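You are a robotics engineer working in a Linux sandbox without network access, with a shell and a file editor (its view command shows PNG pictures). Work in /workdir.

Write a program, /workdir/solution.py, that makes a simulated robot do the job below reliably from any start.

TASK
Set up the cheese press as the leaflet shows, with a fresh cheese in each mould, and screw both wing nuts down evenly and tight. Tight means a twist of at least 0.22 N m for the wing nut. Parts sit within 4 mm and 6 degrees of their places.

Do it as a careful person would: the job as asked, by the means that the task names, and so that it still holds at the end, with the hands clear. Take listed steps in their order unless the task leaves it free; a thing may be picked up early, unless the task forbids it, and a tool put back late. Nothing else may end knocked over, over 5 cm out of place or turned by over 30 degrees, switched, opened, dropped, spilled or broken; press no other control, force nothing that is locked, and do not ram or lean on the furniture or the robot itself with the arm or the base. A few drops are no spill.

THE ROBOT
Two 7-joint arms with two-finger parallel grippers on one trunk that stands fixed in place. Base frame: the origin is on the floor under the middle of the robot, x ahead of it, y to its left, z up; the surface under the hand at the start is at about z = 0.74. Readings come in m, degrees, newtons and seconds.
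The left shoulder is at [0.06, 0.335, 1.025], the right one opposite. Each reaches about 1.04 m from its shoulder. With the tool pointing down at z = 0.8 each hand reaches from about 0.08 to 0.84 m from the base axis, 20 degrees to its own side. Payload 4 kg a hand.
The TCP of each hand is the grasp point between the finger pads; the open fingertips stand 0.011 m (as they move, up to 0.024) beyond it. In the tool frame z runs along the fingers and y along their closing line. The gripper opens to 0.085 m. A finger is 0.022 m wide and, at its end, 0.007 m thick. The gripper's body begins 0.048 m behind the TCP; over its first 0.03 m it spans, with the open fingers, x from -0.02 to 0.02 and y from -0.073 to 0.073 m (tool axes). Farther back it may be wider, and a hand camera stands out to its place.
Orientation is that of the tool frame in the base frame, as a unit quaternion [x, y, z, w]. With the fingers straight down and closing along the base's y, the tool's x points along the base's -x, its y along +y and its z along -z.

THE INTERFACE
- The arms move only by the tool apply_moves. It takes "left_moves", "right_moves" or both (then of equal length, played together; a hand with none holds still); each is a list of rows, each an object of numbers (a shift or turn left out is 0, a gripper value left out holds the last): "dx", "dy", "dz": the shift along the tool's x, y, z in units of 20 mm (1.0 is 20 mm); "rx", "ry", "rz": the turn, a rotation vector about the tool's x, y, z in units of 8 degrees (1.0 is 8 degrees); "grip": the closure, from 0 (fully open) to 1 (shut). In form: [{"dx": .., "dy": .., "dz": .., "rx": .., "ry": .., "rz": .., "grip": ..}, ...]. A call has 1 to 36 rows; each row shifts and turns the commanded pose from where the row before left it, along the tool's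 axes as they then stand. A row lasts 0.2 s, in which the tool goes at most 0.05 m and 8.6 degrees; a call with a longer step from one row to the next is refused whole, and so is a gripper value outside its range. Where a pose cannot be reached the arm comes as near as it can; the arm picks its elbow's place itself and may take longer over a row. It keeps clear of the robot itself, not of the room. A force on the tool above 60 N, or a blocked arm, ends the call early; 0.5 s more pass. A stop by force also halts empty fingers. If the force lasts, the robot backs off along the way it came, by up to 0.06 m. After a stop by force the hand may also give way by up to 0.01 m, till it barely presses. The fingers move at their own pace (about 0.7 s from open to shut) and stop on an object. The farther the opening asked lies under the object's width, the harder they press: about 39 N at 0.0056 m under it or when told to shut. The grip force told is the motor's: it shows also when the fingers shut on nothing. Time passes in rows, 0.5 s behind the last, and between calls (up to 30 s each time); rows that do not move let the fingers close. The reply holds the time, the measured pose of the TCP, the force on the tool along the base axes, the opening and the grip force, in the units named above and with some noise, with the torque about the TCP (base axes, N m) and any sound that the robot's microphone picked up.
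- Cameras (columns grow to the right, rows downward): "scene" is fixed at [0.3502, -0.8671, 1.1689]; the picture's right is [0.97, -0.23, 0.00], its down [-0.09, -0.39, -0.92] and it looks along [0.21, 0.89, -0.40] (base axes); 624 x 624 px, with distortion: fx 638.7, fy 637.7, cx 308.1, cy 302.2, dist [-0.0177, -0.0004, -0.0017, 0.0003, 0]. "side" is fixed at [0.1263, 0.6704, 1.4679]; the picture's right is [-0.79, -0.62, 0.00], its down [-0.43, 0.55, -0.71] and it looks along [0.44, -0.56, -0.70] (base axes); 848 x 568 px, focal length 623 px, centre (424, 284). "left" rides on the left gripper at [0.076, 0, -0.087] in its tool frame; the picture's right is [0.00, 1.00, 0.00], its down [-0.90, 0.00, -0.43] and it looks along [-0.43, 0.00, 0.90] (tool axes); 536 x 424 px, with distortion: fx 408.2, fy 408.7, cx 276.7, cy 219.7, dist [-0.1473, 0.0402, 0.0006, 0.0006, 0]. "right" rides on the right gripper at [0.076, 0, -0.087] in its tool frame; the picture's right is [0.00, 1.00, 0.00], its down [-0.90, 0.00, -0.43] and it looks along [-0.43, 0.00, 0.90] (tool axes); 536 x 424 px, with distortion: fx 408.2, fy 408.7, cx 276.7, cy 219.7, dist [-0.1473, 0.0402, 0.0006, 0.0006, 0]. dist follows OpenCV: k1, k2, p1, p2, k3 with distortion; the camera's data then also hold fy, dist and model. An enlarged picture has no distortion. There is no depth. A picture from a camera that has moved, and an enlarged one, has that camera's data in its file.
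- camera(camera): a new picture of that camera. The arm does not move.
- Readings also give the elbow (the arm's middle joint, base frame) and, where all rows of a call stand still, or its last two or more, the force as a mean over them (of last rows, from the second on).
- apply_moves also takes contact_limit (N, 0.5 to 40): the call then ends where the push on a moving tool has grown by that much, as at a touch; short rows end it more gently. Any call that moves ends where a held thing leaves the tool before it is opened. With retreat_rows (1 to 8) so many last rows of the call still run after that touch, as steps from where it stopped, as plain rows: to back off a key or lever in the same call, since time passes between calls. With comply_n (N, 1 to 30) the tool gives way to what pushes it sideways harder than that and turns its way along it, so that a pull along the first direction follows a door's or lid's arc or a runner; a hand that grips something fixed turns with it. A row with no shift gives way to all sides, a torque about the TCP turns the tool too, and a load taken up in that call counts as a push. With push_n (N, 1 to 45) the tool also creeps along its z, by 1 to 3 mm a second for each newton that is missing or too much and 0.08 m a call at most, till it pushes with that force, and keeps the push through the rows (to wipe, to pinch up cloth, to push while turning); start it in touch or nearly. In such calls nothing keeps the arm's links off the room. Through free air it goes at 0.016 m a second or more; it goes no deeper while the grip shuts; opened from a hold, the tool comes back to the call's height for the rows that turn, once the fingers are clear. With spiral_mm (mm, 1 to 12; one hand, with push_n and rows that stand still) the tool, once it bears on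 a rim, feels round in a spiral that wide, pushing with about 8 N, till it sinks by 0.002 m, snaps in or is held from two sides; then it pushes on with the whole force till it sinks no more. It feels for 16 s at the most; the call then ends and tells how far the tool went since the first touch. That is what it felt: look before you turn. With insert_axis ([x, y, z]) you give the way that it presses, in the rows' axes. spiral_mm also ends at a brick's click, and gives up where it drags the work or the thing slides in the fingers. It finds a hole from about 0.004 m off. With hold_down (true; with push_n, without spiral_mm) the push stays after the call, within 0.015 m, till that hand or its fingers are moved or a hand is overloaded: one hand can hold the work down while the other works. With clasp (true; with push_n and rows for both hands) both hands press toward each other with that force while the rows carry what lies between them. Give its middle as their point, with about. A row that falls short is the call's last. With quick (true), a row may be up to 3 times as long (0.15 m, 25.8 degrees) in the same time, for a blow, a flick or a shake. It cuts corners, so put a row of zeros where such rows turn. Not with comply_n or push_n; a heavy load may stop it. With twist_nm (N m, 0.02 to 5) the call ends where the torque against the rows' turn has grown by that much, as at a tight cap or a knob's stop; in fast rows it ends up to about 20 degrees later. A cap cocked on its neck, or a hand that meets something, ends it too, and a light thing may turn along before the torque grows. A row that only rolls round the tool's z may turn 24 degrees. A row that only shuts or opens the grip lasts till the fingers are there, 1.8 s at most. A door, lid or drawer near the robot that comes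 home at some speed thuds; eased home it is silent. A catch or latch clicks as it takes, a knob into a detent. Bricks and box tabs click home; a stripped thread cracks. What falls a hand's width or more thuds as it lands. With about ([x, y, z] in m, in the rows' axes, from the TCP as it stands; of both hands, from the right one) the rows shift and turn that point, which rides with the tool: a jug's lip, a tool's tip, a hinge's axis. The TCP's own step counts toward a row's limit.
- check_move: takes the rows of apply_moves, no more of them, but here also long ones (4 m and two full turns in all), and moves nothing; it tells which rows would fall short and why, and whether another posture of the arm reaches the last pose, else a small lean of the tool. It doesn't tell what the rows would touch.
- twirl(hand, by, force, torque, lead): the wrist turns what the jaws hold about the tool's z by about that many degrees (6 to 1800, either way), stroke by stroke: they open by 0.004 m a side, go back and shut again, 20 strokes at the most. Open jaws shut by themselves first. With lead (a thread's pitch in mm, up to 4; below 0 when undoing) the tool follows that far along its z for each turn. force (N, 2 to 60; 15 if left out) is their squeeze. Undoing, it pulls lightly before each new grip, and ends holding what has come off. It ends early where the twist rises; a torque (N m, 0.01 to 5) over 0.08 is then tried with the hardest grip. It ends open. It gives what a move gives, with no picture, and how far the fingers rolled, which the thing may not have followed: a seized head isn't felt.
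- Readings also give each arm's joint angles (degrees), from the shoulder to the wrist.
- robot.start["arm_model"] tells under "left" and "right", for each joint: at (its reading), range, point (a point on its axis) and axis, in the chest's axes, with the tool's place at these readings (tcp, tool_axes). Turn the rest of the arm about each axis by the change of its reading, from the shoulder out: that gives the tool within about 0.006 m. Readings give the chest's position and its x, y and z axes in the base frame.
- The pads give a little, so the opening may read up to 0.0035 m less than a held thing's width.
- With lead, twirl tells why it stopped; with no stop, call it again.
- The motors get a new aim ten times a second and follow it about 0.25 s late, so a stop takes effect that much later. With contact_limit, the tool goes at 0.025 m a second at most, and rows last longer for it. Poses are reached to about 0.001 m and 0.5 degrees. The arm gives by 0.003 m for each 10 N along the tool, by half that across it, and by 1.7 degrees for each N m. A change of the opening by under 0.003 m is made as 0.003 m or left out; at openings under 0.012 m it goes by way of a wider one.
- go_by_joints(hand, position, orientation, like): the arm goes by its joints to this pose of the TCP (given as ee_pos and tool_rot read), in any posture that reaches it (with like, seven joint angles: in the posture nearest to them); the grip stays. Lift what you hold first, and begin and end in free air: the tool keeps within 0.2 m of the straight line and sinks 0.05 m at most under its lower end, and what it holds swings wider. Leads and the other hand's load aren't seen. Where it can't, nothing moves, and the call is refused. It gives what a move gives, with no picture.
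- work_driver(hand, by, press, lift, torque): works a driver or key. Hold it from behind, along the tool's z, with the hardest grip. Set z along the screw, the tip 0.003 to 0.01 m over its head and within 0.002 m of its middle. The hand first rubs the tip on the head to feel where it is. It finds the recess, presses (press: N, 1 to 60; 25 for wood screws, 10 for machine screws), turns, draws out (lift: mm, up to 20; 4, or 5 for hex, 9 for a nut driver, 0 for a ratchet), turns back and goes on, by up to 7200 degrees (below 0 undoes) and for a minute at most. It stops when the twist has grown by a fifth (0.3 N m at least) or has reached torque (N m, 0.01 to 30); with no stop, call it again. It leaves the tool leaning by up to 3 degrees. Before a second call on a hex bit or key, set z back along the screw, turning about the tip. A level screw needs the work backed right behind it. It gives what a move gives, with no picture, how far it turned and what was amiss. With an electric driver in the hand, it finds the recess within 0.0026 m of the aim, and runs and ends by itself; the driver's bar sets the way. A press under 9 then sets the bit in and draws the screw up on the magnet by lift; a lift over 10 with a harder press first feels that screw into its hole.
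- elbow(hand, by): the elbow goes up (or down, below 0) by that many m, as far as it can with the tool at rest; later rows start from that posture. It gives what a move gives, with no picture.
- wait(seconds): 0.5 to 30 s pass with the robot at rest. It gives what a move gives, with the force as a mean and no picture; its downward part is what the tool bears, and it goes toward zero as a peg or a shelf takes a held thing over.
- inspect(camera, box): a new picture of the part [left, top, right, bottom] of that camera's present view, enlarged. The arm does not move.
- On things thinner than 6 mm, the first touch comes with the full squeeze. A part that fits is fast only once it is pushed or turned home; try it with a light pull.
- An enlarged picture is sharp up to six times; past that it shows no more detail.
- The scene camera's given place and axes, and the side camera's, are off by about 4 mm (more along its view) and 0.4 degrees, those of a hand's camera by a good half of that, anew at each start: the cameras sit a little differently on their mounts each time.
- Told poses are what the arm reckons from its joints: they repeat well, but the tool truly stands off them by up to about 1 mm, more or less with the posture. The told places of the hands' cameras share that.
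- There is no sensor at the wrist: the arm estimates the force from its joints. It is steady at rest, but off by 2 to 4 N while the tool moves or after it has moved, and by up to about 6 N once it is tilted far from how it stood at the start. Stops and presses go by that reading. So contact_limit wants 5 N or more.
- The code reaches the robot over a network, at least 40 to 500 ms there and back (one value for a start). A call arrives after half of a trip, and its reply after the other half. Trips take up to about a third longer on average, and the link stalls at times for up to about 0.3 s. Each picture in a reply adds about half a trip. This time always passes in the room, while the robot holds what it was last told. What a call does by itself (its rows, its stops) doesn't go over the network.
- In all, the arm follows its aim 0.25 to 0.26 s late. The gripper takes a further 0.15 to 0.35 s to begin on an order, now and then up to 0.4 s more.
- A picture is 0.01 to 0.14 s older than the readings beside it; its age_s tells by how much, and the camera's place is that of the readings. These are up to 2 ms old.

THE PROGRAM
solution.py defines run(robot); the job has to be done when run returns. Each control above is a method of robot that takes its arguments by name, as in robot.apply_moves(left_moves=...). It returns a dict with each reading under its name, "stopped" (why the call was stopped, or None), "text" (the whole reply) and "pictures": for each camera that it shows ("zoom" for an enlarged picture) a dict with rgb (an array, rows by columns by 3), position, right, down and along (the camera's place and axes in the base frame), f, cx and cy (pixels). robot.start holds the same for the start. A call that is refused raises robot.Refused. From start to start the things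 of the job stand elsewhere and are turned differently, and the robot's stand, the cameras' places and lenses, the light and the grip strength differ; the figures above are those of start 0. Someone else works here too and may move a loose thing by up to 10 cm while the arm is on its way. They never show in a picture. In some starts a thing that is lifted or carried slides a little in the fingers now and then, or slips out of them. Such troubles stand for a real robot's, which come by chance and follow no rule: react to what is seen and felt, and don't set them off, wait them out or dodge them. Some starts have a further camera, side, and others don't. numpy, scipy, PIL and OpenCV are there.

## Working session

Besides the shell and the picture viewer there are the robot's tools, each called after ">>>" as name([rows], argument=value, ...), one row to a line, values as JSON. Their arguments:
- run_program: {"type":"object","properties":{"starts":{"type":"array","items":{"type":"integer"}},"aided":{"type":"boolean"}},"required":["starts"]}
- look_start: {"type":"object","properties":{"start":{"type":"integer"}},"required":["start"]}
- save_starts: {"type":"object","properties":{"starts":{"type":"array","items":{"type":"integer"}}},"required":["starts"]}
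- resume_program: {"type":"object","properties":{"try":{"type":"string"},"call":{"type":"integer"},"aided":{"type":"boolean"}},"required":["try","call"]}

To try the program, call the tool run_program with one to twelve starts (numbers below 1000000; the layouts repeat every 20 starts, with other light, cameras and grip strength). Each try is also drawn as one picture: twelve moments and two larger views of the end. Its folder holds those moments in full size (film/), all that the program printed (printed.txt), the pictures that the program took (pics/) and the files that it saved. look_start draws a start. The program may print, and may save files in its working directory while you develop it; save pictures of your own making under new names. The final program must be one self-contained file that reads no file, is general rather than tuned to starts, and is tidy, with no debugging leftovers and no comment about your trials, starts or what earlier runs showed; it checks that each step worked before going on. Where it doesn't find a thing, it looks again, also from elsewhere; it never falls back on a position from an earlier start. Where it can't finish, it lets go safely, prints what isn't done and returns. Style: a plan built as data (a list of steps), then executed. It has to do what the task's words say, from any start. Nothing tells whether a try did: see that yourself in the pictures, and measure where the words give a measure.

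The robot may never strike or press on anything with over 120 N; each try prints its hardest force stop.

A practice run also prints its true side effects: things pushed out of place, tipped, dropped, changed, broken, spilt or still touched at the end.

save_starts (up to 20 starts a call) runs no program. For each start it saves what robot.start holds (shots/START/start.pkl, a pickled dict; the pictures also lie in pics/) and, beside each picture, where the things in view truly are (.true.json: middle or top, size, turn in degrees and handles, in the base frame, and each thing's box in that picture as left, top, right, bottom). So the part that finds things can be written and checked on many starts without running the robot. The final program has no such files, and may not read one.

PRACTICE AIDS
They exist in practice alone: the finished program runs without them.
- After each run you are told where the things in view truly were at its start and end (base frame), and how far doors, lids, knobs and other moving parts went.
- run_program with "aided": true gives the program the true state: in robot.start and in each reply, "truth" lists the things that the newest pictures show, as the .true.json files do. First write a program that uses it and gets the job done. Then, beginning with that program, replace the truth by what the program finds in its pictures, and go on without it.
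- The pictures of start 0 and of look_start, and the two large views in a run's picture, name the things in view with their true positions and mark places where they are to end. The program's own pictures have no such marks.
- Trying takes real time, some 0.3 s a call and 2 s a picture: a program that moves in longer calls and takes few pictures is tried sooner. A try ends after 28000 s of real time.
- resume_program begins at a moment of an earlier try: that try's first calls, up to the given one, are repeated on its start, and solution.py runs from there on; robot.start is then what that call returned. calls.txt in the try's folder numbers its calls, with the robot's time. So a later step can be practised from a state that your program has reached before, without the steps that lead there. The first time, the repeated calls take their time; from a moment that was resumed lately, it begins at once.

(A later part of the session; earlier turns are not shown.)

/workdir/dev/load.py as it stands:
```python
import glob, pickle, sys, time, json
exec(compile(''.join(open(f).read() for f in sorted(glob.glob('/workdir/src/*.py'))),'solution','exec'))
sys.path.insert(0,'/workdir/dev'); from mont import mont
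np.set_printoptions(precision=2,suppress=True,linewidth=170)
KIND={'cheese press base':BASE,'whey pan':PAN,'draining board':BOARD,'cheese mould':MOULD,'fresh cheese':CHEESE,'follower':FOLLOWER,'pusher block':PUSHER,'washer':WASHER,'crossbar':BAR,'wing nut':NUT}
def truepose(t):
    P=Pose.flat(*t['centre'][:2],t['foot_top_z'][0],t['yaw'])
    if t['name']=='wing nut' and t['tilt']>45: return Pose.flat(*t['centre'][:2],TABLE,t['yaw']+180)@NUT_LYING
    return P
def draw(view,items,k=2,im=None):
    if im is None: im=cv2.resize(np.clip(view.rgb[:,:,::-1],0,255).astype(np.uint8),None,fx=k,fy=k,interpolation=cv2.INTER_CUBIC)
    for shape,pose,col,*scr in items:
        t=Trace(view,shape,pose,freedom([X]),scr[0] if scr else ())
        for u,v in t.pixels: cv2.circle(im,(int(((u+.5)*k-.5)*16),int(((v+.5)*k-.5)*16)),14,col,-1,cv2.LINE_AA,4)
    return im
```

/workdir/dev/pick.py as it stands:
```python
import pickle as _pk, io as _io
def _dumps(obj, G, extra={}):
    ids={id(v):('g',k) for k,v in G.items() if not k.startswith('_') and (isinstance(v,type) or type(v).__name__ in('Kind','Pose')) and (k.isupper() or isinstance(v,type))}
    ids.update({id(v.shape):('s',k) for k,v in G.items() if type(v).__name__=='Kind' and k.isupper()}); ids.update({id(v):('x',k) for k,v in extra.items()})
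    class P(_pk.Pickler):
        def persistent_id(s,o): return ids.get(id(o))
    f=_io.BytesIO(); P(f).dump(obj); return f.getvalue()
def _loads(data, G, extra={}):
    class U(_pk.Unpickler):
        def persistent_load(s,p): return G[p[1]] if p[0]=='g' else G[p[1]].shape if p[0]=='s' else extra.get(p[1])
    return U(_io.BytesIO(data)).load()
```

>>> run_program(starts=[6,9,12,13,15,17,18,19,0,1,14,4], aided=true)

```text
start 6: the program ran to its end; ended at 1295 s after 545 calls; force stops 0; side effects: none; picture: runs/034_start6/film.png
truly, at the start (base frame, m): cheese press base middle [0.549, 0.104, 0.819], turned -81.0 degrees; whey pan middle [0.354, 0.25, 0.75], turned 94.0 degrees; draining board middle [0.349, 0.012, 0.758], turned 91.0 degrees; cheese mould middle [0.443, 0.431, 0.765], turned 3.0 degrees; fresh cheese middle [0.498, 0.315, 0.762], turned -146.0 degrees; follower middle [0.614, 0.414, 0.755], turned -77.0 degrees; pusher block middle [0.318, -0.143, 0.755], turned 92.0 degrees; washer middle [0.508, -0.136, 0.759], turned -87.0 degrees; cheese mould middle [0.339, 0.499, 0.765], turned -50.0 degrees; fresh cheese middle [0.435, 0.529, 0.762], turned 45.0 degrees; follower middle [0.535, 0.442, 0.755], turned -106.0 degrees; pusher block middle [0.328, -0.307, 0.755], turned -36.0 degrees; washer middle [0.511, -0.186, 0.759], turned -87.0 degrees; crossbar middle [0.607, -0.223, 0.75], turned 91.0 degrees; wing nut middle [0.389, -0.202, 0.749], turned 33.0 degrees; wing nut middle [0.464, -0.267, 0.749], turned 152.0 degrees
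truly, at the end (base frame, m): cheese press base middle [0.549, 0.104, 0.819], turned -80.0 degrees; whey pan middle [0.55, 0.104, 0.775], turned 100.0 degrees; draining board middle [0.55, 0.105, 0.787], turned 99.0 degrees; cheese mould middle [0.558, 0.06, 0.802], turned -63.0 degrees; fresh cheese middle [0.559, 0.06, 0.799], turned 179.0 degrees; follower middle [0.543, 0.15, 0.837], turned -112.0 degrees; pusher block middle [0.559, 0.061, 0.848], turned 118.0 degrees; washer middle [0.53, 0.218, 0.885], turned -61.0 degrees; cheese mould middle [0.543, 0.15, 0.802], turned -69.0 degrees; fresh cheese middle [0.544, 0.15, 0.799], turned 70.0 degrees; follower middle [0.558, 0.061, 0.837], turned -156.0 degrees; pusher block middle [0.542, 0.15, 0.848], turned -101.0 degrees; washer middle [0.569, -0.009, 0.885], turned -72.0 degrees; crossbar middle [0.549, 0.105, 0.873], turned -80.0 degrees; wing nut middle [0.529, 0.217, 0.899], turned 158.0 degrees; wing nut middle [0.568, -0.009, 0.899], turned 90.0 degrees
twist at the nuts: 0.47 N m, 0.30 N m
twist at the nuts: 0.59 N m, 0.42 N m
The press is set up and both wing nuts are tight.

start 9: the program ran to its end; ended at 1363 s after 557 calls; force stops 0; side effects: none; picture: runs/034_start9/film.png
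truly, at the start (base frame, m): cheese press base middle [0.514, -0.035, 0.819], turned 97.0 degrees; whey pan middle [0.354, 0.06, 0.75], turned -95.0 degrees; draining board middle [0.32, -0.14, 0.758], turned -90.0 degrees; cheese mould middle [0.331, 0.201, 0.765], turned -91.0 degrees; fresh cheese middle [0.289, 0.327, 0.762], turned -38.0 degrees; follower middle [0.53, 0.202, 0.755], turned 145.0 degrees; pusher block middle [0.327, -0.277, 0.755], turned 177.0 degrees; washer middle [0.448, -0.242, 0.759], turned -78.0 degrees; cheese mould middle [0.415, 0.393, 0.765], turned -136.0 degrees; fresh cheese middle [0.422, 0.26, 0.762], turned 16.0 degrees; follower middle [0.509, 0.312, 0.755], turned 104.0 degrees; pusher block middle [0.528, -0.375, 0.755], turned -124.0 degrees; washer middle [0.459, -0.29, 0.759], turned -78.0 degrees; crossbar middle [0.649, -0.404, 0.75], turned 92.0 degrees; wing nut middle [0.269, -0.352, 0.749], turned 173.0 degrees; wing nut middle [0.36, -0.492, 0.749], turned 147.0 degrees
truly, at the end (base frame, m): cheese press base middle [0.514, -0.035, 0.819], turned 97.0 degrees; whey pan middle [0.514, -0.035, 0.775], turned -82.0 degrees; draining board middle [0.514, -0.034, 0.787], turned -82.0 degrees; cheese mould middle [0.522, -0.079, 0.802], turned -83.0 degrees; fresh cheese middle [0.51, 0.011, 0.799], turned -118.0 degrees; follower middle [0.522, -0.078, 0.837], turned 124.0 degrees; pusher block middle [0.51, 0.012, 0.848], turned 172.0 degrees; washer middle [0.501, 0.079, 0.885], turned -12.0 degrees; cheese mould middle [0.508, 0.011, 0.802], turned -97.0 degrees; fresh cheese middle [0.522, -0.079, 0.799], turned -4.0 degrees; follower middle [0.509, 0.011, 0.837], turned 68.0 degrees; pusher block middle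 [0.522, -0.077, 0.848], turned -86.0 degrees; washer middle [0.527, -0.149, 0.885], turned -45.0 degrees; crossbar middle [0.513, -0.034, 0.873], turned -83.0 degrees; wing nut middle [0.5, 0.079, 0.899], turned 39.0 degrees; wing nut middle [0.528, -0.149, 0.899], turned 8.0 degrees
fit the draining board: the draining board is not where it was
fit the crossbar: the crossbar stays 6.5 mm above its place
fit the crossbar: the crossbar stays 4.4 mm above its place
twist at the nuts: 0.30 N m, 0.26 N m
twist at the nuts: 0.69 N m, 0.81 N m
The press is set up and both wing nuts are tight.

start 12: the program ran to its end; ended at 1338 s after 590 calls; force stops 0; side effects: none; picture: runs/034_start12/film.png
truly, at the start (base frame, m): cheese press base middle [0.62, -0.03, 0.819], turned -90.0 degrees; whey pan middle [0.464, 0.071, 0.75], turned -85.0 degrees; draining board middle [0.454, -0.137, 0.758], turned -80.0 degrees; cheese mould middle [0.465, 0.233, 0.765], turned -165.0 degrees; fresh cheese middle [0.644, 0.266, 0.762], turned 10.0 degrees; follower middle [0.587, 0.188, 0.755], turned -14.0 degrees; pusher block middle [0.587, -0.416, 0.755], turned -102.0 degrees; washer middle [0.598, -0.277, 0.759], turned -110.0 degrees; cheese mould middle [0.452, 0.349, 0.765], turned -102.0 degrees; fresh cheese middle [0.764, 0.363, 0.762], turned 33.0 degrees; follower middle [0.759, -0.063, 0.755], turned -136.0 degrees; pusher block middle [0.42, -0.343, 0.755], turned 115.0 degrees; washer middle [0.581, -0.324, 0.759], turned -110.0 degrees; crossbar middle [0.858, -0.287, 0.75], turned 178.0 degrees; wing nut middle [0.625, -0.475, 0.749], turned -169.0 degrees; wing nut middle [0.511, -0.323, 0.749], turned -80.0 degrees
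truly, at the end (base frame, m): cheese press base middle [0.62, -0.03, 0.819], turned -90.0 degrees; whey pan middle [0.621, -0.029, 0.775], turned -90.0 degrees; draining board middle [0.62, -0.03, 0.787], turned -90.0 degrees; cheese mould middle [0.621, -0.076, 0.802], turned 166.0 degrees; fresh cheese middle [0.62, -0.077, 0.799], turned -64.0 degrees; follower middle [0.621, -0.076, 0.837], turned -75.0 degrees; pusher block middle [0.623, 0.016, 0.848], turned -56.0 degrees; washer middle [0.621, 0.085, 0.885], turned -84.0 degrees; cheese mould middle [0.621, 0.016, 0.802], turned -116.0 degrees; fresh cheese middle [0.62, 0.015, 0.799], turned 20.0 degrees; follower middle [0.622, 0.016, 0.837], turned -90.0 degrees; pusher block middle [0.622, -0.076, 0.848], turned 161.0 degrees; washer middle [0.621, -0.145, 0.885], turned -98.0 degrees; crossbar middle [0.622, -0.031, 0.873], turned 90.0 degrees; wing nut middle [0.62, -0.145, 0.898], turned -172.0 degrees; wing nut middle [0.621, 0.085, 0.899], turned -13.0 degrees
fit the whey pan: the fingers met something on their way to the whey pan
twist at the nuts: 0.24 N m, 0.27 N m
twist at the nuts: 0.57 N m, 0.71 N m
The press is set up and both wing nuts are tight.

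start 13: the program ran to its end; ended at 1358 s after 588 calls; force stops 0; side effects: none; picture: runs/034_start13/film.png
truly, at the start (base frame, m): cheese press base middle [0.615, 0.049, 0.819], turned -90.0 degrees; whey pan middle [0.447, 0.128, 0.75], turned -88.0 degrees; draining board middle [0.447, -0.106, 0.758], turned -96.0 degrees; cheese mould middle [0.736, 0.399, 0.765], turned -167.0 degrees; fresh cheese middle [0.544, 0.279, 0.762], turned 57.0 degrees; follower middle [0.655, 0.289, 0.755], turned 101.0 degrees; pusher block middle [0.452, -0.409, 0.755], turned 58.0 degrees; washer middle [0.57, -0.188, 0.759], turned -75.0 degrees; cheese mould middle [0.465, 0.371, 0.765], turned 175.0 degrees; fresh cheese middle [0.761, 0.192, 0.762], turned -80.0 degrees; follower middle [0.571, 0.425, 0.755], turned 126.0 degrees; pusher block middle [0.671, -0.139, 0.755], turned 56.0 degrees; washer middle [0.583, -0.236, 0.759], turned -75.0 degrees; crossbar middle [0.753, -0.042, 0.75], turned -91.0 degrees; wing nut middle [0.493, -0.314, 0.749], turned -98.0 degrees; wing nut middle [0.7, -0.261, 0.749], turned -33.0 degrees
truly, at the end (base frame, m): cheese press base middle [0.612, 0.049, 0.819], turned -92.0 degrees; whey pan middle [0.612, 0.048, 0.775], turned -92.0 degrees; draining board middle [0.611, 0.049, 0.787], turned -91.0 degrees; cheese mould middle [0.613, 0.095, 0.802], turned -138.0 degrees; fresh cheese middle [0.611, 0.003, 0.799], turned 10.0 degrees; follower middle [0.61, 0.005, 0.837], turned 42.0 degrees; pusher block middle [0.61, 0.005, 0.848], turned 117.0 degrees; washer middle [0.616, 0.163, 0.885], turned -86.0 degrees; cheese mould middle [0.61, 0.004, 0.802], turned 114.0 degrees; fresh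 cheese middle [0.613, 0.095, 0.799], turned -126.0 degrees; follower middle [0.612, 0.094, 0.837], turned 170.0 degrees; pusher block middle [0.612, 0.095, 0.848], turned 69.0 degrees; washer middle [0.609, -0.066, 0.885], turned -38.0 degrees; crossbar middle [0.612, 0.05, 0.873], turned -92.0 degrees; wing nut middle [0.615, 0.164, 0.899], turned 21.0 degrees; wing nut middle [0.608, -0.066, 0.898], turned 62.0 degrees
fit the right follower: the follower stays 3.8 mm above its place
fit the right wing nut: the wing nut is not where it was
twist at the nuts: 0.53 N m, 0.62 N m
twist at the nuts: 0.59 N m, 0.68 N m
The press is set up and both wing nuts are tight.

start 15: the program ran to its end; ended at 1453 s after 588 calls; force stops 0; side effects: none; picture: runs/034_start15/film.png
truly, at the start (base frame, m): cheese press base middle [0.57, 0.02, 0.819], turned -90.0 degrees; whey pan middle [0.41, 0.103, 0.75], turned -92.0 degrees; draining board middle [0.395, -0.222, 0.758], turned -111.0 degrees; cheese mould middle [0.408, 0.313, 0.765], turned 173.0 degrees; fresh cheese middle [0.626, 0.261, 0.762], turned -139.0 degrees; follower middle [0.711, 0.155, 0.755], turned 102.0 degrees; pusher block middle [0.53, -0.268, 0.755], turned -81.0 degrees; washer middle [0.614, -0.234, 0.759], turned -80.0 degrees; cheese mould middle [0.507, 0.399, 0.765], turned -109.0 degrees; fresh cheese middle [0.367, 0.404, 0.762], turned -151.0 degrees; follower middle [0.688, 0.397, 0.755], turned 49.0 degrees; pusher block middle [0.487, -0.367, 0.755], turned -69.0 degrees; washer middle [0.623, -0.283, 0.759], turned -80.0 degrees; crossbar middle [0.752, -0.312, 0.75], turned -91.0 degrees; wing nut middle [0.706, -0.125, 0.749], turned -3.0 degrees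; wing nut middle [0.432, -0.453, 0.749], turned 103.0 degrees
truly, at the end (base frame, m): cheese press base middle [0.571, 0.021, 0.819], turned -91.0 degrees; whey pan middle [0.571, 0.02, 0.775], turned -90.0 degrees; draining board middle [0.571, 0.019, 0.787], turned -90.0 degrees; cheese mould middle [0.57, -0.028, 0.802], turned 114.0 degrees; fresh cheese middle [0.571, -0.027, 0.799], turned -168.0 degrees; follower middle [0.571, -0.027, 0.837], turned 92.0 degrees; pusher block middle [0.572, 0.064, 0.848], turned -66.0 degrees; washer middle [0.572, 0.136, 0.885], turned -11.0 degrees; cheese mould middle [0.571, 0.065, 0.802], turned -77.0 degrees; fresh cheese middle [0.573, 0.065, 0.799], turned -119.0 degrees; follower middle [0.571, 0.065, 0.837], turned 79.0 degrees; pusher block middle [0.572, -0.028, 0.848], turned -24.0 degrees; washer middle [0.57, -0.094, 0.885], turned -38.0 degrees; crossbar middle [0.572, 0.021, 0.873], turned 89.0 degrees; wing nut middle [0.57, -0.094, 0.898], turned -159.0 degrees; wing nut middle [0.572, 0.136, 0.899], turned -1.0 degrees
fit the draining board: the draining board stays 6.0 mm above its place
fit the right follower: the follower slipped out of the fingers
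twist at the nuts: 0.65 N m, 0.42 N m
twist at the nuts: 0.59 N m, 0.68 N m
The press is set up and both wing nuts are tight.

start 17: the program ran to its end; ended at 1317 s after 578 calls; force stops 0; side effects: none; picture: runs/034_start17/film.png
truly, at the start (base frame, m): cheese press base middle [0.469, -0.013, 0.819], turned -91.0 degrees; whey pan middle [0.312, 0.056, 0.75], turned -85.0 degrees; draining board middle [0.298, -0.161, 0.758], turned -97.0 degrees; cheese mould middle [0.48, 0.307, 0.765], turned 82.0 degrees; fresh cheese middle [0.343, 0.256, 0.762], turned -57.0 degrees; follower middle [0.431, 0.396, 0.755], turned -1.0 degrees; pusher block middle [0.402, -0.389, 0.755], turned 97.0 degrees; washer middle [0.425, -0.209, 0.759], turned -82.0 degrees; cheese mould middle [0.356, 0.391, 0.765], turned 94.0 degrees; fresh cheese middle [0.562, 0.206, 0.762], turned -130.0 degrees; follower middle [0.241, 0.313, 0.755], turned -129.0 degrees; pusher block middle [0.279, -0.463, 0.755], turned 36.0 degrees; washer middle [0.432, -0.259, 0.759], turned -82.0 degrees; crossbar middle [0.583, -0.347, 0.75], turned -77.0 degrees; wing nut middle [0.323, -0.355, 0.749], turned 78.0 degrees; wing nut middle [0.494, -0.387, 0.749], turned 139.0 degrees
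truly, at the end (base frame, m): cheese press base middle [0.47, -0.014, 0.819], turned -91.0 degrees; whey pan middle [0.47, -0.015, 0.775], turned -90.0 degrees; draining board middle [0.471, -0.016, 0.787], turned -90.0 degrees; cheese mould middle [0.472, -0.062, 0.802], turned 21.0 degrees; fresh cheese middle [0.471, 0.031, 0.799], turned -72.0 degrees; follower middle [0.471, -0.062, 0.837], turned 29.0 degrees; pusher block middle [0.471, -0.062, 0.848], turned 156.0 degrees; washer middle [0.472, 0.101, 0.885], turned 23.0 degrees; cheese mould middle [0.471, 0.03, 0.802], turned 94.0 degrees; fresh cheese middle [0.471, -0.063, 0.799], turned -160.0 degrees; follower middle [0.472, 0.029, 0.837], turned 171.0 degrees; pusher block middle [0.471, 0.029, 0.848], turned 95.0 degrees; washer middle [0.47, -0.128, 0.885], turned -26.0 degrees; crossbar middle [0.47, -0.014, 0.873], turned 90.0 degrees; wing nut middle [0.469, -0.129, 0.899], turned 80.0 degrees; wing nut middle [0.471, 0.101, 0.899], turned 145.0 degrees
fit the draining board: the draining board is not where it was
fit the crossbar: the crossbar stays 12.7 mm above its place
fit the crossbar: the crossbar stays 7.6 mm above its place
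twist at the nuts: 0.32 N m, 0.26 N m
twist at the nuts: 0.68 N m, 0.61 N m
The press is set up and both wing nuts are tight.

start 18: the program ran to its end; ended at 1410 s after 571 calls; force stops 0; side effects: none; picture: runs/034_start18/film.png
truly, at the start (base frame, m): cheese press base middle [0.697, 0.06, 0.819], turned 109.0 degrees; whey pan middle [0.516, 0.045, 0.75], turned -87.0 degrees; draining board middle [0.51, -0.173, 0.758], turned -99.0 degrees; cheese mould middle [0.467, 0.277, 0.765], turned 154.0 degrees; fresh cheese middle [0.725, 0.373, 0.762], turned -69.0 degrees; follower middle [0.641, 0.387, 0.755], turned 163.0 degrees; pusher block middle [0.543, -0.37, 0.755], turned -25.0 degrees; washer middle [0.754, -0.158, 0.759], turned -126.0 degrees; cheese mould middle [0.592, 0.291, 0.765], turned 129.0 degrees; fresh cheese middle [0.494, 0.383, 0.762], turned 1.0 degrees; follower middle [0.72, 0.275, 0.755], turned -35.0 degrees; pusher block middle [0.543, -0.46, 0.755], turned 151.0 degrees; washer middle [0.724, -0.198, 0.759], turned -126.0 degrees; crossbar middle [0.761, -0.397, 0.75], turned 82.0 degrees; wing nut middle [0.855, -0.227, 0.749], turned -105.0 degrees; wing nut middle [0.648, -0.393, 0.749], turned 53.0 degrees
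truly, at the end (base frame, m): cheese press base middle [0.697, 0.06, 0.819], turned 109.0 degrees; whey pan middle [0.698, 0.061, 0.775], turned -71.0 degrees; draining board middle [0.698, 0.061, 0.787], turned -71.0 degrees; cheese mould middle [0.684, 0.105, 0.802], turned 123.0 degrees; fresh cheese middle [0.683, 0.106, 0.799], turned 72.0 degrees; follower middle [0.684, 0.104, 0.837], turned -44.0 degrees; pusher block middle [0.684, 0.103, 0.848], turned 48.0 degrees; washer middle [0.659, 0.169, 0.885], turned -109.0 degrees; cheese mould middle [0.714, 0.018, 0.802], turned 101.0 degrees; fresh cheese middle [0.714, 0.019, 0.799], turned 153.0 degrees; follower middle [0.714, 0.019, 0.837], turned -78.0 degrees; pusher block middle [0.714, 0.018, 0.848], turned -176.0 degrees; washer middle [0.734, -0.049, 0.885], turned -148.0 degrees; crossbar middle [0.697, 0.059, 0.873], turned -71.0 degrees; wing nut middle [0.735, -0.048, 0.899], turned 137.0 degrees; wing nut middle [0.66, 0.169, 0.899], turned -105.0 degrees
twist at the nuts: 0.35 N m, 0.74 N m
twist at the nuts: 1.02 N m, 0.80 N m
The press is set up and both wing nuts are tight.

start 19: the program ran to its end; ended at 1264 s after 526 calls; force stops 0; side effects: none; picture: runs/034_start19/film.png
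truly, at the start (base frame, m): cheese press base middle [0.512, 0.06, 0.819], turned -92.0 degrees; whey pan middle [0.343, 0.154, 0.75], turned -89.0 degrees; draining board middle [0.37, -0.04, 0.758], turned -90.0 degrees; cheese mould middle [0.333, 0.337, 0.765], turned 63.0 degrees; fresh cheese middle [0.425, 0.415, 0.762], turned 165.0 degrees; follower middle [0.648, 0.044, 0.755], turned -137.0 degrees; pusher block middle [0.309, -0.167, 0.755], turned -174.0 degrees; washer middle [0.467, -0.18, 0.759], turned -95.0 degrees; cheese mould middle [0.638, 0.268, 0.765], turned 160.0 degrees; fresh cheese middle [0.662, 0.367, 0.762], turned 164.0 degrees; follower middle [0.443, 0.498, 0.755], turned -16.0 degrees; pusher block middle [0.538, -0.132, 0.755], turned 145.0 degrees; washer middle [0.462, -0.23, 0.759], turned -95.0 degrees; crossbar middle [0.683, -0.21, 0.75], turned -81.0 degrees; wing nut middle [0.373, -0.299, 0.749], turned -147.0 degrees; wing nut middle [0.523, -0.405, 0.749], turned -51.0 degrees
truly, at the end (base frame, m): cheese press base middle [0.512, 0.06, 0.819], turned -92.0 degrees; whey pan middle [0.514, 0.06, 0.775], turned -92.0 degrees; draining board middle [0.514, 0.06, 0.787], turned -93.0 degrees; cheese mould middle [0.518, 0.106, 0.802], turned 21.0 degrees; fresh cheese middle [0.514, 0.014, 0.799], turned 100.0 degrees; follower middle [0.514, 0.014, 0.837], turned -156.0 degrees; pusher block middle [0.52, 0.105, 0.848], turned -146.0 degrees; washer middle [0.518, 0.175, 0.885], turned -87.0 degrees; cheese mould middle [0.513, 0.014, 0.802], turned 97.0 degrees; fresh cheese middle [0.519, 0.106, 0.799], turned 134.0 degrees; follower middle [0.519, 0.105, 0.837], turned 29.0 degrees; pusher block middle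 [0.514, 0.015, 0.848], turned 156.0 degrees; washer middle [0.509, -0.055, 0.885], turned -96.0 degrees; crossbar middle [0.512, 0.061, 0.873], turned -92.0 degrees; wing nut middle [0.517, 0.175, 0.899], turned 162.0 degrees; wing nut middle [0.508, -0.055, 0.898], turned 49.0 degrees
fit the whey pan: the whey pan is not where it was
twist at the nuts: 0.26 N m, 0.28 N m
twist at the nuts: 0.65 N m, 0.53 N m
The press is set up and both wing nuts are tight.

start 0: the program ran to its end; ended at 1376 s after 583 calls; force stops 0; side effects: none; picture: runs/034_start0/film.png
truly, at the start (base frame, m): cheese press base middle [0.609, 0.029, 0.819], turned -89.0 degrees; whey pan middle [0.471, 0.118, 0.75], turned -93.0 degrees; draining board middle [0.448, -0.094, 0.758], turned -96.0 degrees; cheese mould middle [0.457, 0.278, 0.765], turned -74.0 degrees; fresh cheese middle [0.504, 0.411, 0.762], turned -9.0 degrees; follower middle [0.749, 0.202, 0.755], turned -89.0 degrees; pusher block middle [0.7, -0.249, 0.755], turned 70.0 degrees; washer middle [0.609, -0.221, 0.759], turned -87.0 degrees; cheese mould middle [0.598, 0.394, 0.765], turned -21.0 degrees; fresh cheese middle [0.583, 0.232, 0.762], turned -120.0 degrees; follower middle [0.429, 0.428, 0.755], turned 78.0 degrees; pusher block middle [0.534, -0.27, 0.755], turned -80.0 degrees; washer middle [0.611, -0.271, 0.759], turned -87.0 degrees; crossbar middle [0.751, -0.016, 0.75], turned 90.0 degrees; wing nut middle [0.715, -0.353, 0.749], turned 65.0 degrees; wing nut middle [0.536, -0.405, 0.749], turned 165.0 degrees
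truly, at the end (base frame, m): cheese press base middle [0.608, 0.029, 0.819], turned -89.0 degrees; whey pan middle [0.609, 0.03, 0.775], turned -89.0 degrees; draining board middle [0.608, 0.029, 0.787], turned -89.0 degrees; cheese mould middle [0.609, -0.016, 0.802], turned -118.0 degrees; fresh cheese middle [0.608, 0.075, 0.799], turned -18.0 degrees; follower middle [0.61, -0.015, 0.837], turned -147.0 degrees; pusher block middle [0.609, 0.074, 0.848], turned 101.0 degrees; washer middle [0.607, 0.144, 0.885], turned 0.0 degrees; cheese mould middle [0.608, 0.075, 0.802], turned 11.0 degrees; fresh cheese middle [0.61, -0.015, 0.799], turned -147.0 degrees; follower middle [0.609, 0.075, 0.837], turned 107.0 degrees; pusher block middle [0.611, -0.016, 0.848], turned -49.0 degrees; washer middle [0.611, -0.086, 0.885], turned -82.0 degrees; crossbar middle [0.608, 0.028, 0.873], turned 91.0 degrees; wing nut middle [0.61, -0.086, 0.899], turned 70.0 degrees; wing nut middle [0.606, 0.144, 0.899], turned 28.0 degrees
fit the whey pan: the whey pan is not where it was
fit the left cheese: the cheese slipped out of the fingers
fit the left wing nut: the wing nut slipped out of the fingers
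twist at the nuts: 0.28 N m, 0.43 N m
twist at the nuts: 0.47 N m, 0.69 N m
The press is set up and both wing nuts are tight.

start 1: the program ran to its end; ended at 1274 s after 531 calls; force stops 0; side effects: none; picture: runs/034_start1/film.png
truly, at the start (base frame, m): cheese press base middle [0.53, 0.068, 0.819], turned -88.0 degrees; whey pan middle [0.386, 0.236, 0.75], turned -89.0 degrees; draining board middle [0.36, -0.175, 0.758], turned 111.0 degrees; cheese mould middle [0.535, 0.296, 0.765], turned 172.0 degrees; fresh cheese middle [0.353, 0.467, 0.762], turned -154.0 degrees; follower middle [0.622, 0.306, 0.755], turned 160.0 degrees; pusher block middle [0.348, 0.057, 0.755], turned 130.0 degrees; washer middle [0.502, -0.131, 0.759], turned -80.0 degrees; cheese mould middle [0.669, 0.486, 0.765], turned -96.0 degrees; fresh cheese middle [0.444, 0.475, 0.762], turned -6.0 degrees; follower middle [0.488, 0.384, 0.755], turned -59.0 degrees; pusher block middle [0.648, -0.149, 0.755], turned 125.0 degrees; washer middle [0.511, -0.18, 0.759], turned -80.0 degrees; crossbar middle [0.74, -0.198, 0.75], turned 78.0 degrees; wing nut middle [0.566, -0.297, 0.749], turned 13.0 degrees; wing nut middle [0.486, -0.355, 0.749], turned -54.0 degrees
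truly, at the end (base frame, m): cheese press base middle [0.529, 0.077, 0.819], turned -88.0 degrees; whey pan middle [0.531, 0.076, 0.776], turned 92.0 degrees; draining board middle [0.531, 0.076, 0.787], turned 93.0 degrees; cheese mould middle [0.534, 0.03, 0.803], turned 114.0 degrees; fresh cheese middle [0.529, 0.12, 0.799], turned -150.0 degrees; follower middle [0.535, 0.029, 0.837], turned 120.0 degrees; pusher block middle [0.536, 0.029, 0.848], turned 134.0 degrees; washer middle [0.527, 0.193, 0.885], turned -1.0 degrees; cheese mould middle [0.529, 0.121, 0.803], turned -47.0 degrees; fresh cheese middle [0.535, 0.029, 0.799], turned -3.0 degrees; follower middle [0.53, 0.122, 0.837], turned -85.0 degrees; pusher block middle [0.531, 0.122, 0.848], turned 159.0 degrees; washer middle [0.534, -0.037, 0.885], turned -94.0 degrees; crossbar middle [0.53, 0.078, 0.873], turned -88.0 degrees; wing nut middle [0.533, -0.037, 0.899], turned 63.0 degrees; wing nut middle [0.526, 0.192, 0.899], turned -125.0 degrees
fit the whey pan: the whey pan stays 4.4 mm above its place
twist at the nuts: 0.43 N m, 0.29 N m
twist at the nuts: 0.64 N m, 0.67 N m
The press is set up and both wing nuts are tight.

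start 14: the program ran to its end; ended at 1341 s after 563 calls; force stops 0; side effects: none; picture: runs/034_start14/film.png
truly, at the start (base frame, m): cheese press base middle [0.611, -0.036, 0.819], turned -88.0 degrees; whey pan middle [0.45, 0.108, 0.75], turned -100.0 degrees; draining board middle [0.457, -0.122, 0.758], turned -86.0 degrees; cheese mould middle [0.569, 0.187, 0.765], turned 65.0 degrees; fresh cheese middle [0.57, 0.403, 0.762], turned -108.0 degrees; follower middle [0.689, 0.203, 0.755], turned 2.0 degrees; pusher block middle [0.746, -0.349, 0.755], turned -58.0 degrees; washer middle [0.57, -0.241, 0.759], turned -105.0 degrees; cheese mould middle [0.441, 0.347, 0.765], turned -56.0 degrees; fresh cheese middle [0.536, 0.285, 0.762], turned 173.0 degrees; follower middle [0.704, 0.346, 0.755], turned 151.0 degrees; pusher block middle [0.648, -0.397, 0.755], turned 52.0 degrees; washer middle [0.557, -0.29, 0.759], turned -105.0 degrees; crossbar middle [0.743, -0.144, 0.75], turned 96.0 degrees; wing nut middle [0.455, -0.298, 0.749], turned -19.0 degrees; wing nut middle [0.821, -0.189, 0.749], turned 103.0 degrees
truly, at the end (base frame, m): cheese press base middle [0.61, -0.037, 0.819], turned -88.0 degrees; whey pan middle [0.61, -0.038, 0.775], turned -88.0 degrees; draining board middle [0.608, -0.039, 0.787], turned -88.0 degrees; cheese mould middle [0.61, -0.084, 0.802], turned 37.0 degrees; fresh cheese middle [0.606, 0.008, 0.799], turned -105.0 degrees; follower middle [0.607, 0.006, 0.837], turned -10.0 degrees; pusher block middle [0.611, -0.083, 0.848], turned 2.0 degrees; washer middle [0.607, 0.079, 0.885], turned -52.0 degrees; cheese mould middle [0.607, 0.007, 0.803], turned -114.0 degrees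; fresh cheese middle [0.611, -0.084, 0.799], turned 98.0 degrees; follower middle [0.611, -0.083, 0.837], turned 83.0 degrees; pusher block middle [0.608, 0.006, 0.848], turned 82.0 degrees; washer middle [0.615, -0.152, 0.885], turned -97.0 degrees; crossbar middle [0.612, -0.037, 0.873], turned -88.0 degrees; wing nut middle [0.615, -0.151, 0.899], turned -115.0 degrees; wing nut middle [0.606, 0.078, 0.899], turned -162.0 degrees
fit the whey pan: the whey pan slipped out of the fingers
fit the whey pan: the left arm fell 35 mm short
twist at the nuts: 0.45 N m, 0.39 N m
twist at the nuts: 0.70 N m, 0.72 N m
The press is set up and both wing nuts are tight.

start 4: the program ran to its end; ended at 1289 s after 547 calls; force stops 0; side effects: none; picture: runs/034_start4/film.png
truly, at the start (base frame, m): cheese press base middle [0.554, 0.148, 0.819], turned -91.0 degrees; whey pan middle [0.368, 0.219, 0.75], turned -94.0 degrees; draining board middle [0.353, 0.02, 0.758], turned -92.0 degrees; cheese mould middle [0.339, 0.42, 0.765], turned 32.0 degrees; fresh cheese middle [0.646, 0.488, 0.762], turned 122.0 degrees; follower middle [0.648, 0.385, 0.755], turned 67.0 degrees; pusher block middle [0.344, -0.165, 0.755], turned -163.0 degrees; washer middle [0.505, -0.076, 0.759], turned -75.0 degrees; cheese mould middle [0.47, 0.489, 0.765], turned 74.0 degrees; fresh cheese middle [0.557, 0.524, 0.762], turned 154.0 degrees; follower middle [0.456, 0.376, 0.755], turned -20.0 degrees; pusher block middle [0.509, -0.233, 0.755], turned -22.0 degrees; washer middle [0.518, -0.125, 0.759], turned -75.0 degrees; crossbar middle [0.625, -0.226, 0.75], turned -104.0 degrees; wing nut middle [0.42, -0.13, 0.749], turned -26.0 degrees; wing nut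 middle [0.364, -0.288, 0.749], turned -90.0 degrees
truly, at the end (base frame, m): cheese press base middle [0.554, 0.148, 0.819], turned -91.0 degrees; whey pan middle [0.554, 0.149, 0.775], turned -91.0 degrees; draining board middle [0.554, 0.148, 0.787], turned -91.0 degrees; cheese mould middle [0.554, 0.193, 0.802], turned -43.0 degrees; fresh cheese middle [0.552, 0.102, 0.799], turned 77.0 degrees; follower middle [0.555, 0.193, 0.837], turned 21.0 degrees; pusher block middle [0.556, 0.193, 0.848], turned -120.0 degrees; washer middle [0.556, 0.263, 0.885], turned -39.0 degrees; cheese mould middle [0.553, 0.102, 0.802], turned 14.0 degrees; fresh cheese middle [0.554, 0.192, 0.799], turned -161.0 degrees; follower middle [0.554, 0.103, 0.837], turned -66.0 degrees; pusher block middle [0.554, 0.103, 0.848], turned 7.0 degrees; washer middle [0.553, 0.034, 0.885], turned -85.0 degrees; crossbar middle [0.555, 0.148, 0.873], turned 89.0 degrees; wing nut middle [0.553, 0.033, 0.898], turned -137.0 degrees; wing nut middle [0.555, 0.263, 0.899], turned -19.0 degrees
twist at the nuts: 0.30 N m, 0.33 N m
twist at the nuts: 0.70 N m, 0.66 N m
The press is set up and both wing nuts are tight.
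```

View /workdir/start0/pics/000_side.png

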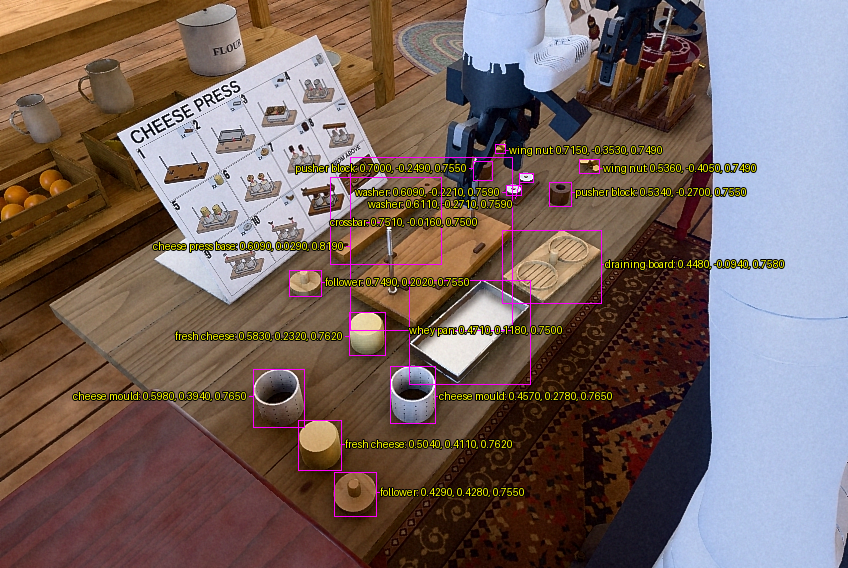

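```bash
cd /workdir; cat start0/pics/000_side.json | head -c 1500; echo; ls start0 start0/pics shots/0/pics; python -c "
import json;d=json.load(open('shots/0/pics/000_side.true.json'));print(d.keys());print(d['things'][:3])"; cat dev/qt.py; ls runs/034_start19; cat runs/034_start19/printed.txt
```

```text
{"position": [0.1263, 0.6704, 1.4679], "right": [-0.7876, -0.6162, 0.0], "down": [-0.4309, 0.5507, -0.7149], "along": [0.4405, -0.563, -0.6993], "f": 622.7, "cx": 424.0, "cy": 284.0, "age_s": 0.111}
shots/0/pics:
000_left.json
000_left.png
000_left.true.json
000_right.json
000_right.png
000_right.true.json
000_scene.json
000_scene.png
000_scene.true.json
000_side.json
000_side.png
000_side.true.json

start0:
pics

start0/pics:
000_left.json
000_left.png
000_right.json
000_right.png
000_scene.json
000_scene.png
000_side.json
000_side.png
dict_keys(['time_s', 'things'])
[{'name': 'cheese press base', 'centre': [0.609, 0.029, 0.819], 'size': [0.29, 0.136, 0.158], 'yaw': -89.0, 'tilt': 0, 'foot_top_z': [0.74, 0.898], 'box': [350, 157, 512, 330]}, {'name': 'whey pan', 'centre': [0.471, 0.118, 0.75], 'size': [0.182, 0.094, 0.02], 'yaw': -93.0, 'tilt': 0, 'foot_top_z': [0.74, 0.76], 'box': [409, 280, 530, 384]}, {'name': 'draining board', 'centre': [0.448, -0.094, 0.758], 'size': [0.173, 0.085, 0.036], 'yaw': -96.0, 'tilt': 0, 'foot_top_z': [0.74, 0.776], 'box': [502, 230, 601, 303]}]
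# true nut angle per stroke
exec(open('/workdir/dev/load.py').read()); exec(open('/workdir/dev/pick.py').read())
import re
for run in sys.argv[1:]:
    f=open(f'/workdir/runs/{run}/fits.pkl','rb'); T={}
    while True:
        try: d=_loads(pickle.load(f),globals())
        except EOFError: break
        T[d['pic'][0]]=d['truth']
    rows={}; n=None; last=None; tz=''
    for l in open(f'/workdir/runs/{run}/log.txt'):
        m=re.search(r'#(\d+) locate wing nut',l)
        if m: n=int(m[1]); tz=''
        m=re.search(r'stop stopped in row (\d+).*torque grew.*Tz (\S+)',l)
        if m: tz='r%s'%m[1]
        m=re.search(r'stroke y (\S+) \((\S+) (\S+) (\S+)\) z (\S+) twist (\S+)',l)
        if m and float(m[3])<10:
            side=min(rows,key=lambda y:abs(y-float(m[1])),default=999)
            if abs(side-float(m[1]))>50: side=float(m[1])
            rows.setdefault(side,[]).append((T[n]['yaw'],m[2][:-2],tz,m[6]))
    print(run)
    for y,r in rows.items():
        print('  ',y,' '.join('%s:%s%s/%s'%(b[1],'%+d'%(wrap(b[0]-a[0]-(60 if False else 0),180) if False else (b[0]-a[0]+20)%180-20 if False else -((a[0]-b[0]+20)%180-20)) if a else '',b[2],b[3]) for a,b in [(None,r[0])][:0]+[]) or ' '.join('[%s %s %s]%s'%(a[1],a[2],a[3],' %d°'%((a[0]-b[0]+20)%180-20) if b else '') for a,b in zip(r,r[1:]+[None])))
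calls.txt
choose_45.pkl
film
film.png
fits.pkl
log.txt
pics
printed.txt
solution.py
state_109.pkl
state_125.pkl
state_141.pkl
state_155.pkl
state_169.pkl
state_188.pkl
state_206.pkl
state_224.pkl
state_239.pkl
state_255.pkl
state_28.pkl
state_285.pkl
state_314.pkl
state_374.pkl
state_434.pkl
state_497.pkl
state_525.pkl
state_526.pkl
state_62.pkl
state_79.pkl
state_94.pkl
stray_41.pkl
stray_45.pkl
fit the whey pan: the whey pan is not where it was
twist at the nuts: 0.26 N m, 0.28 N m
twist at the nuts: 0.65 N m, 0.53 N m
The press is set up and both wing nuts are tight.
```

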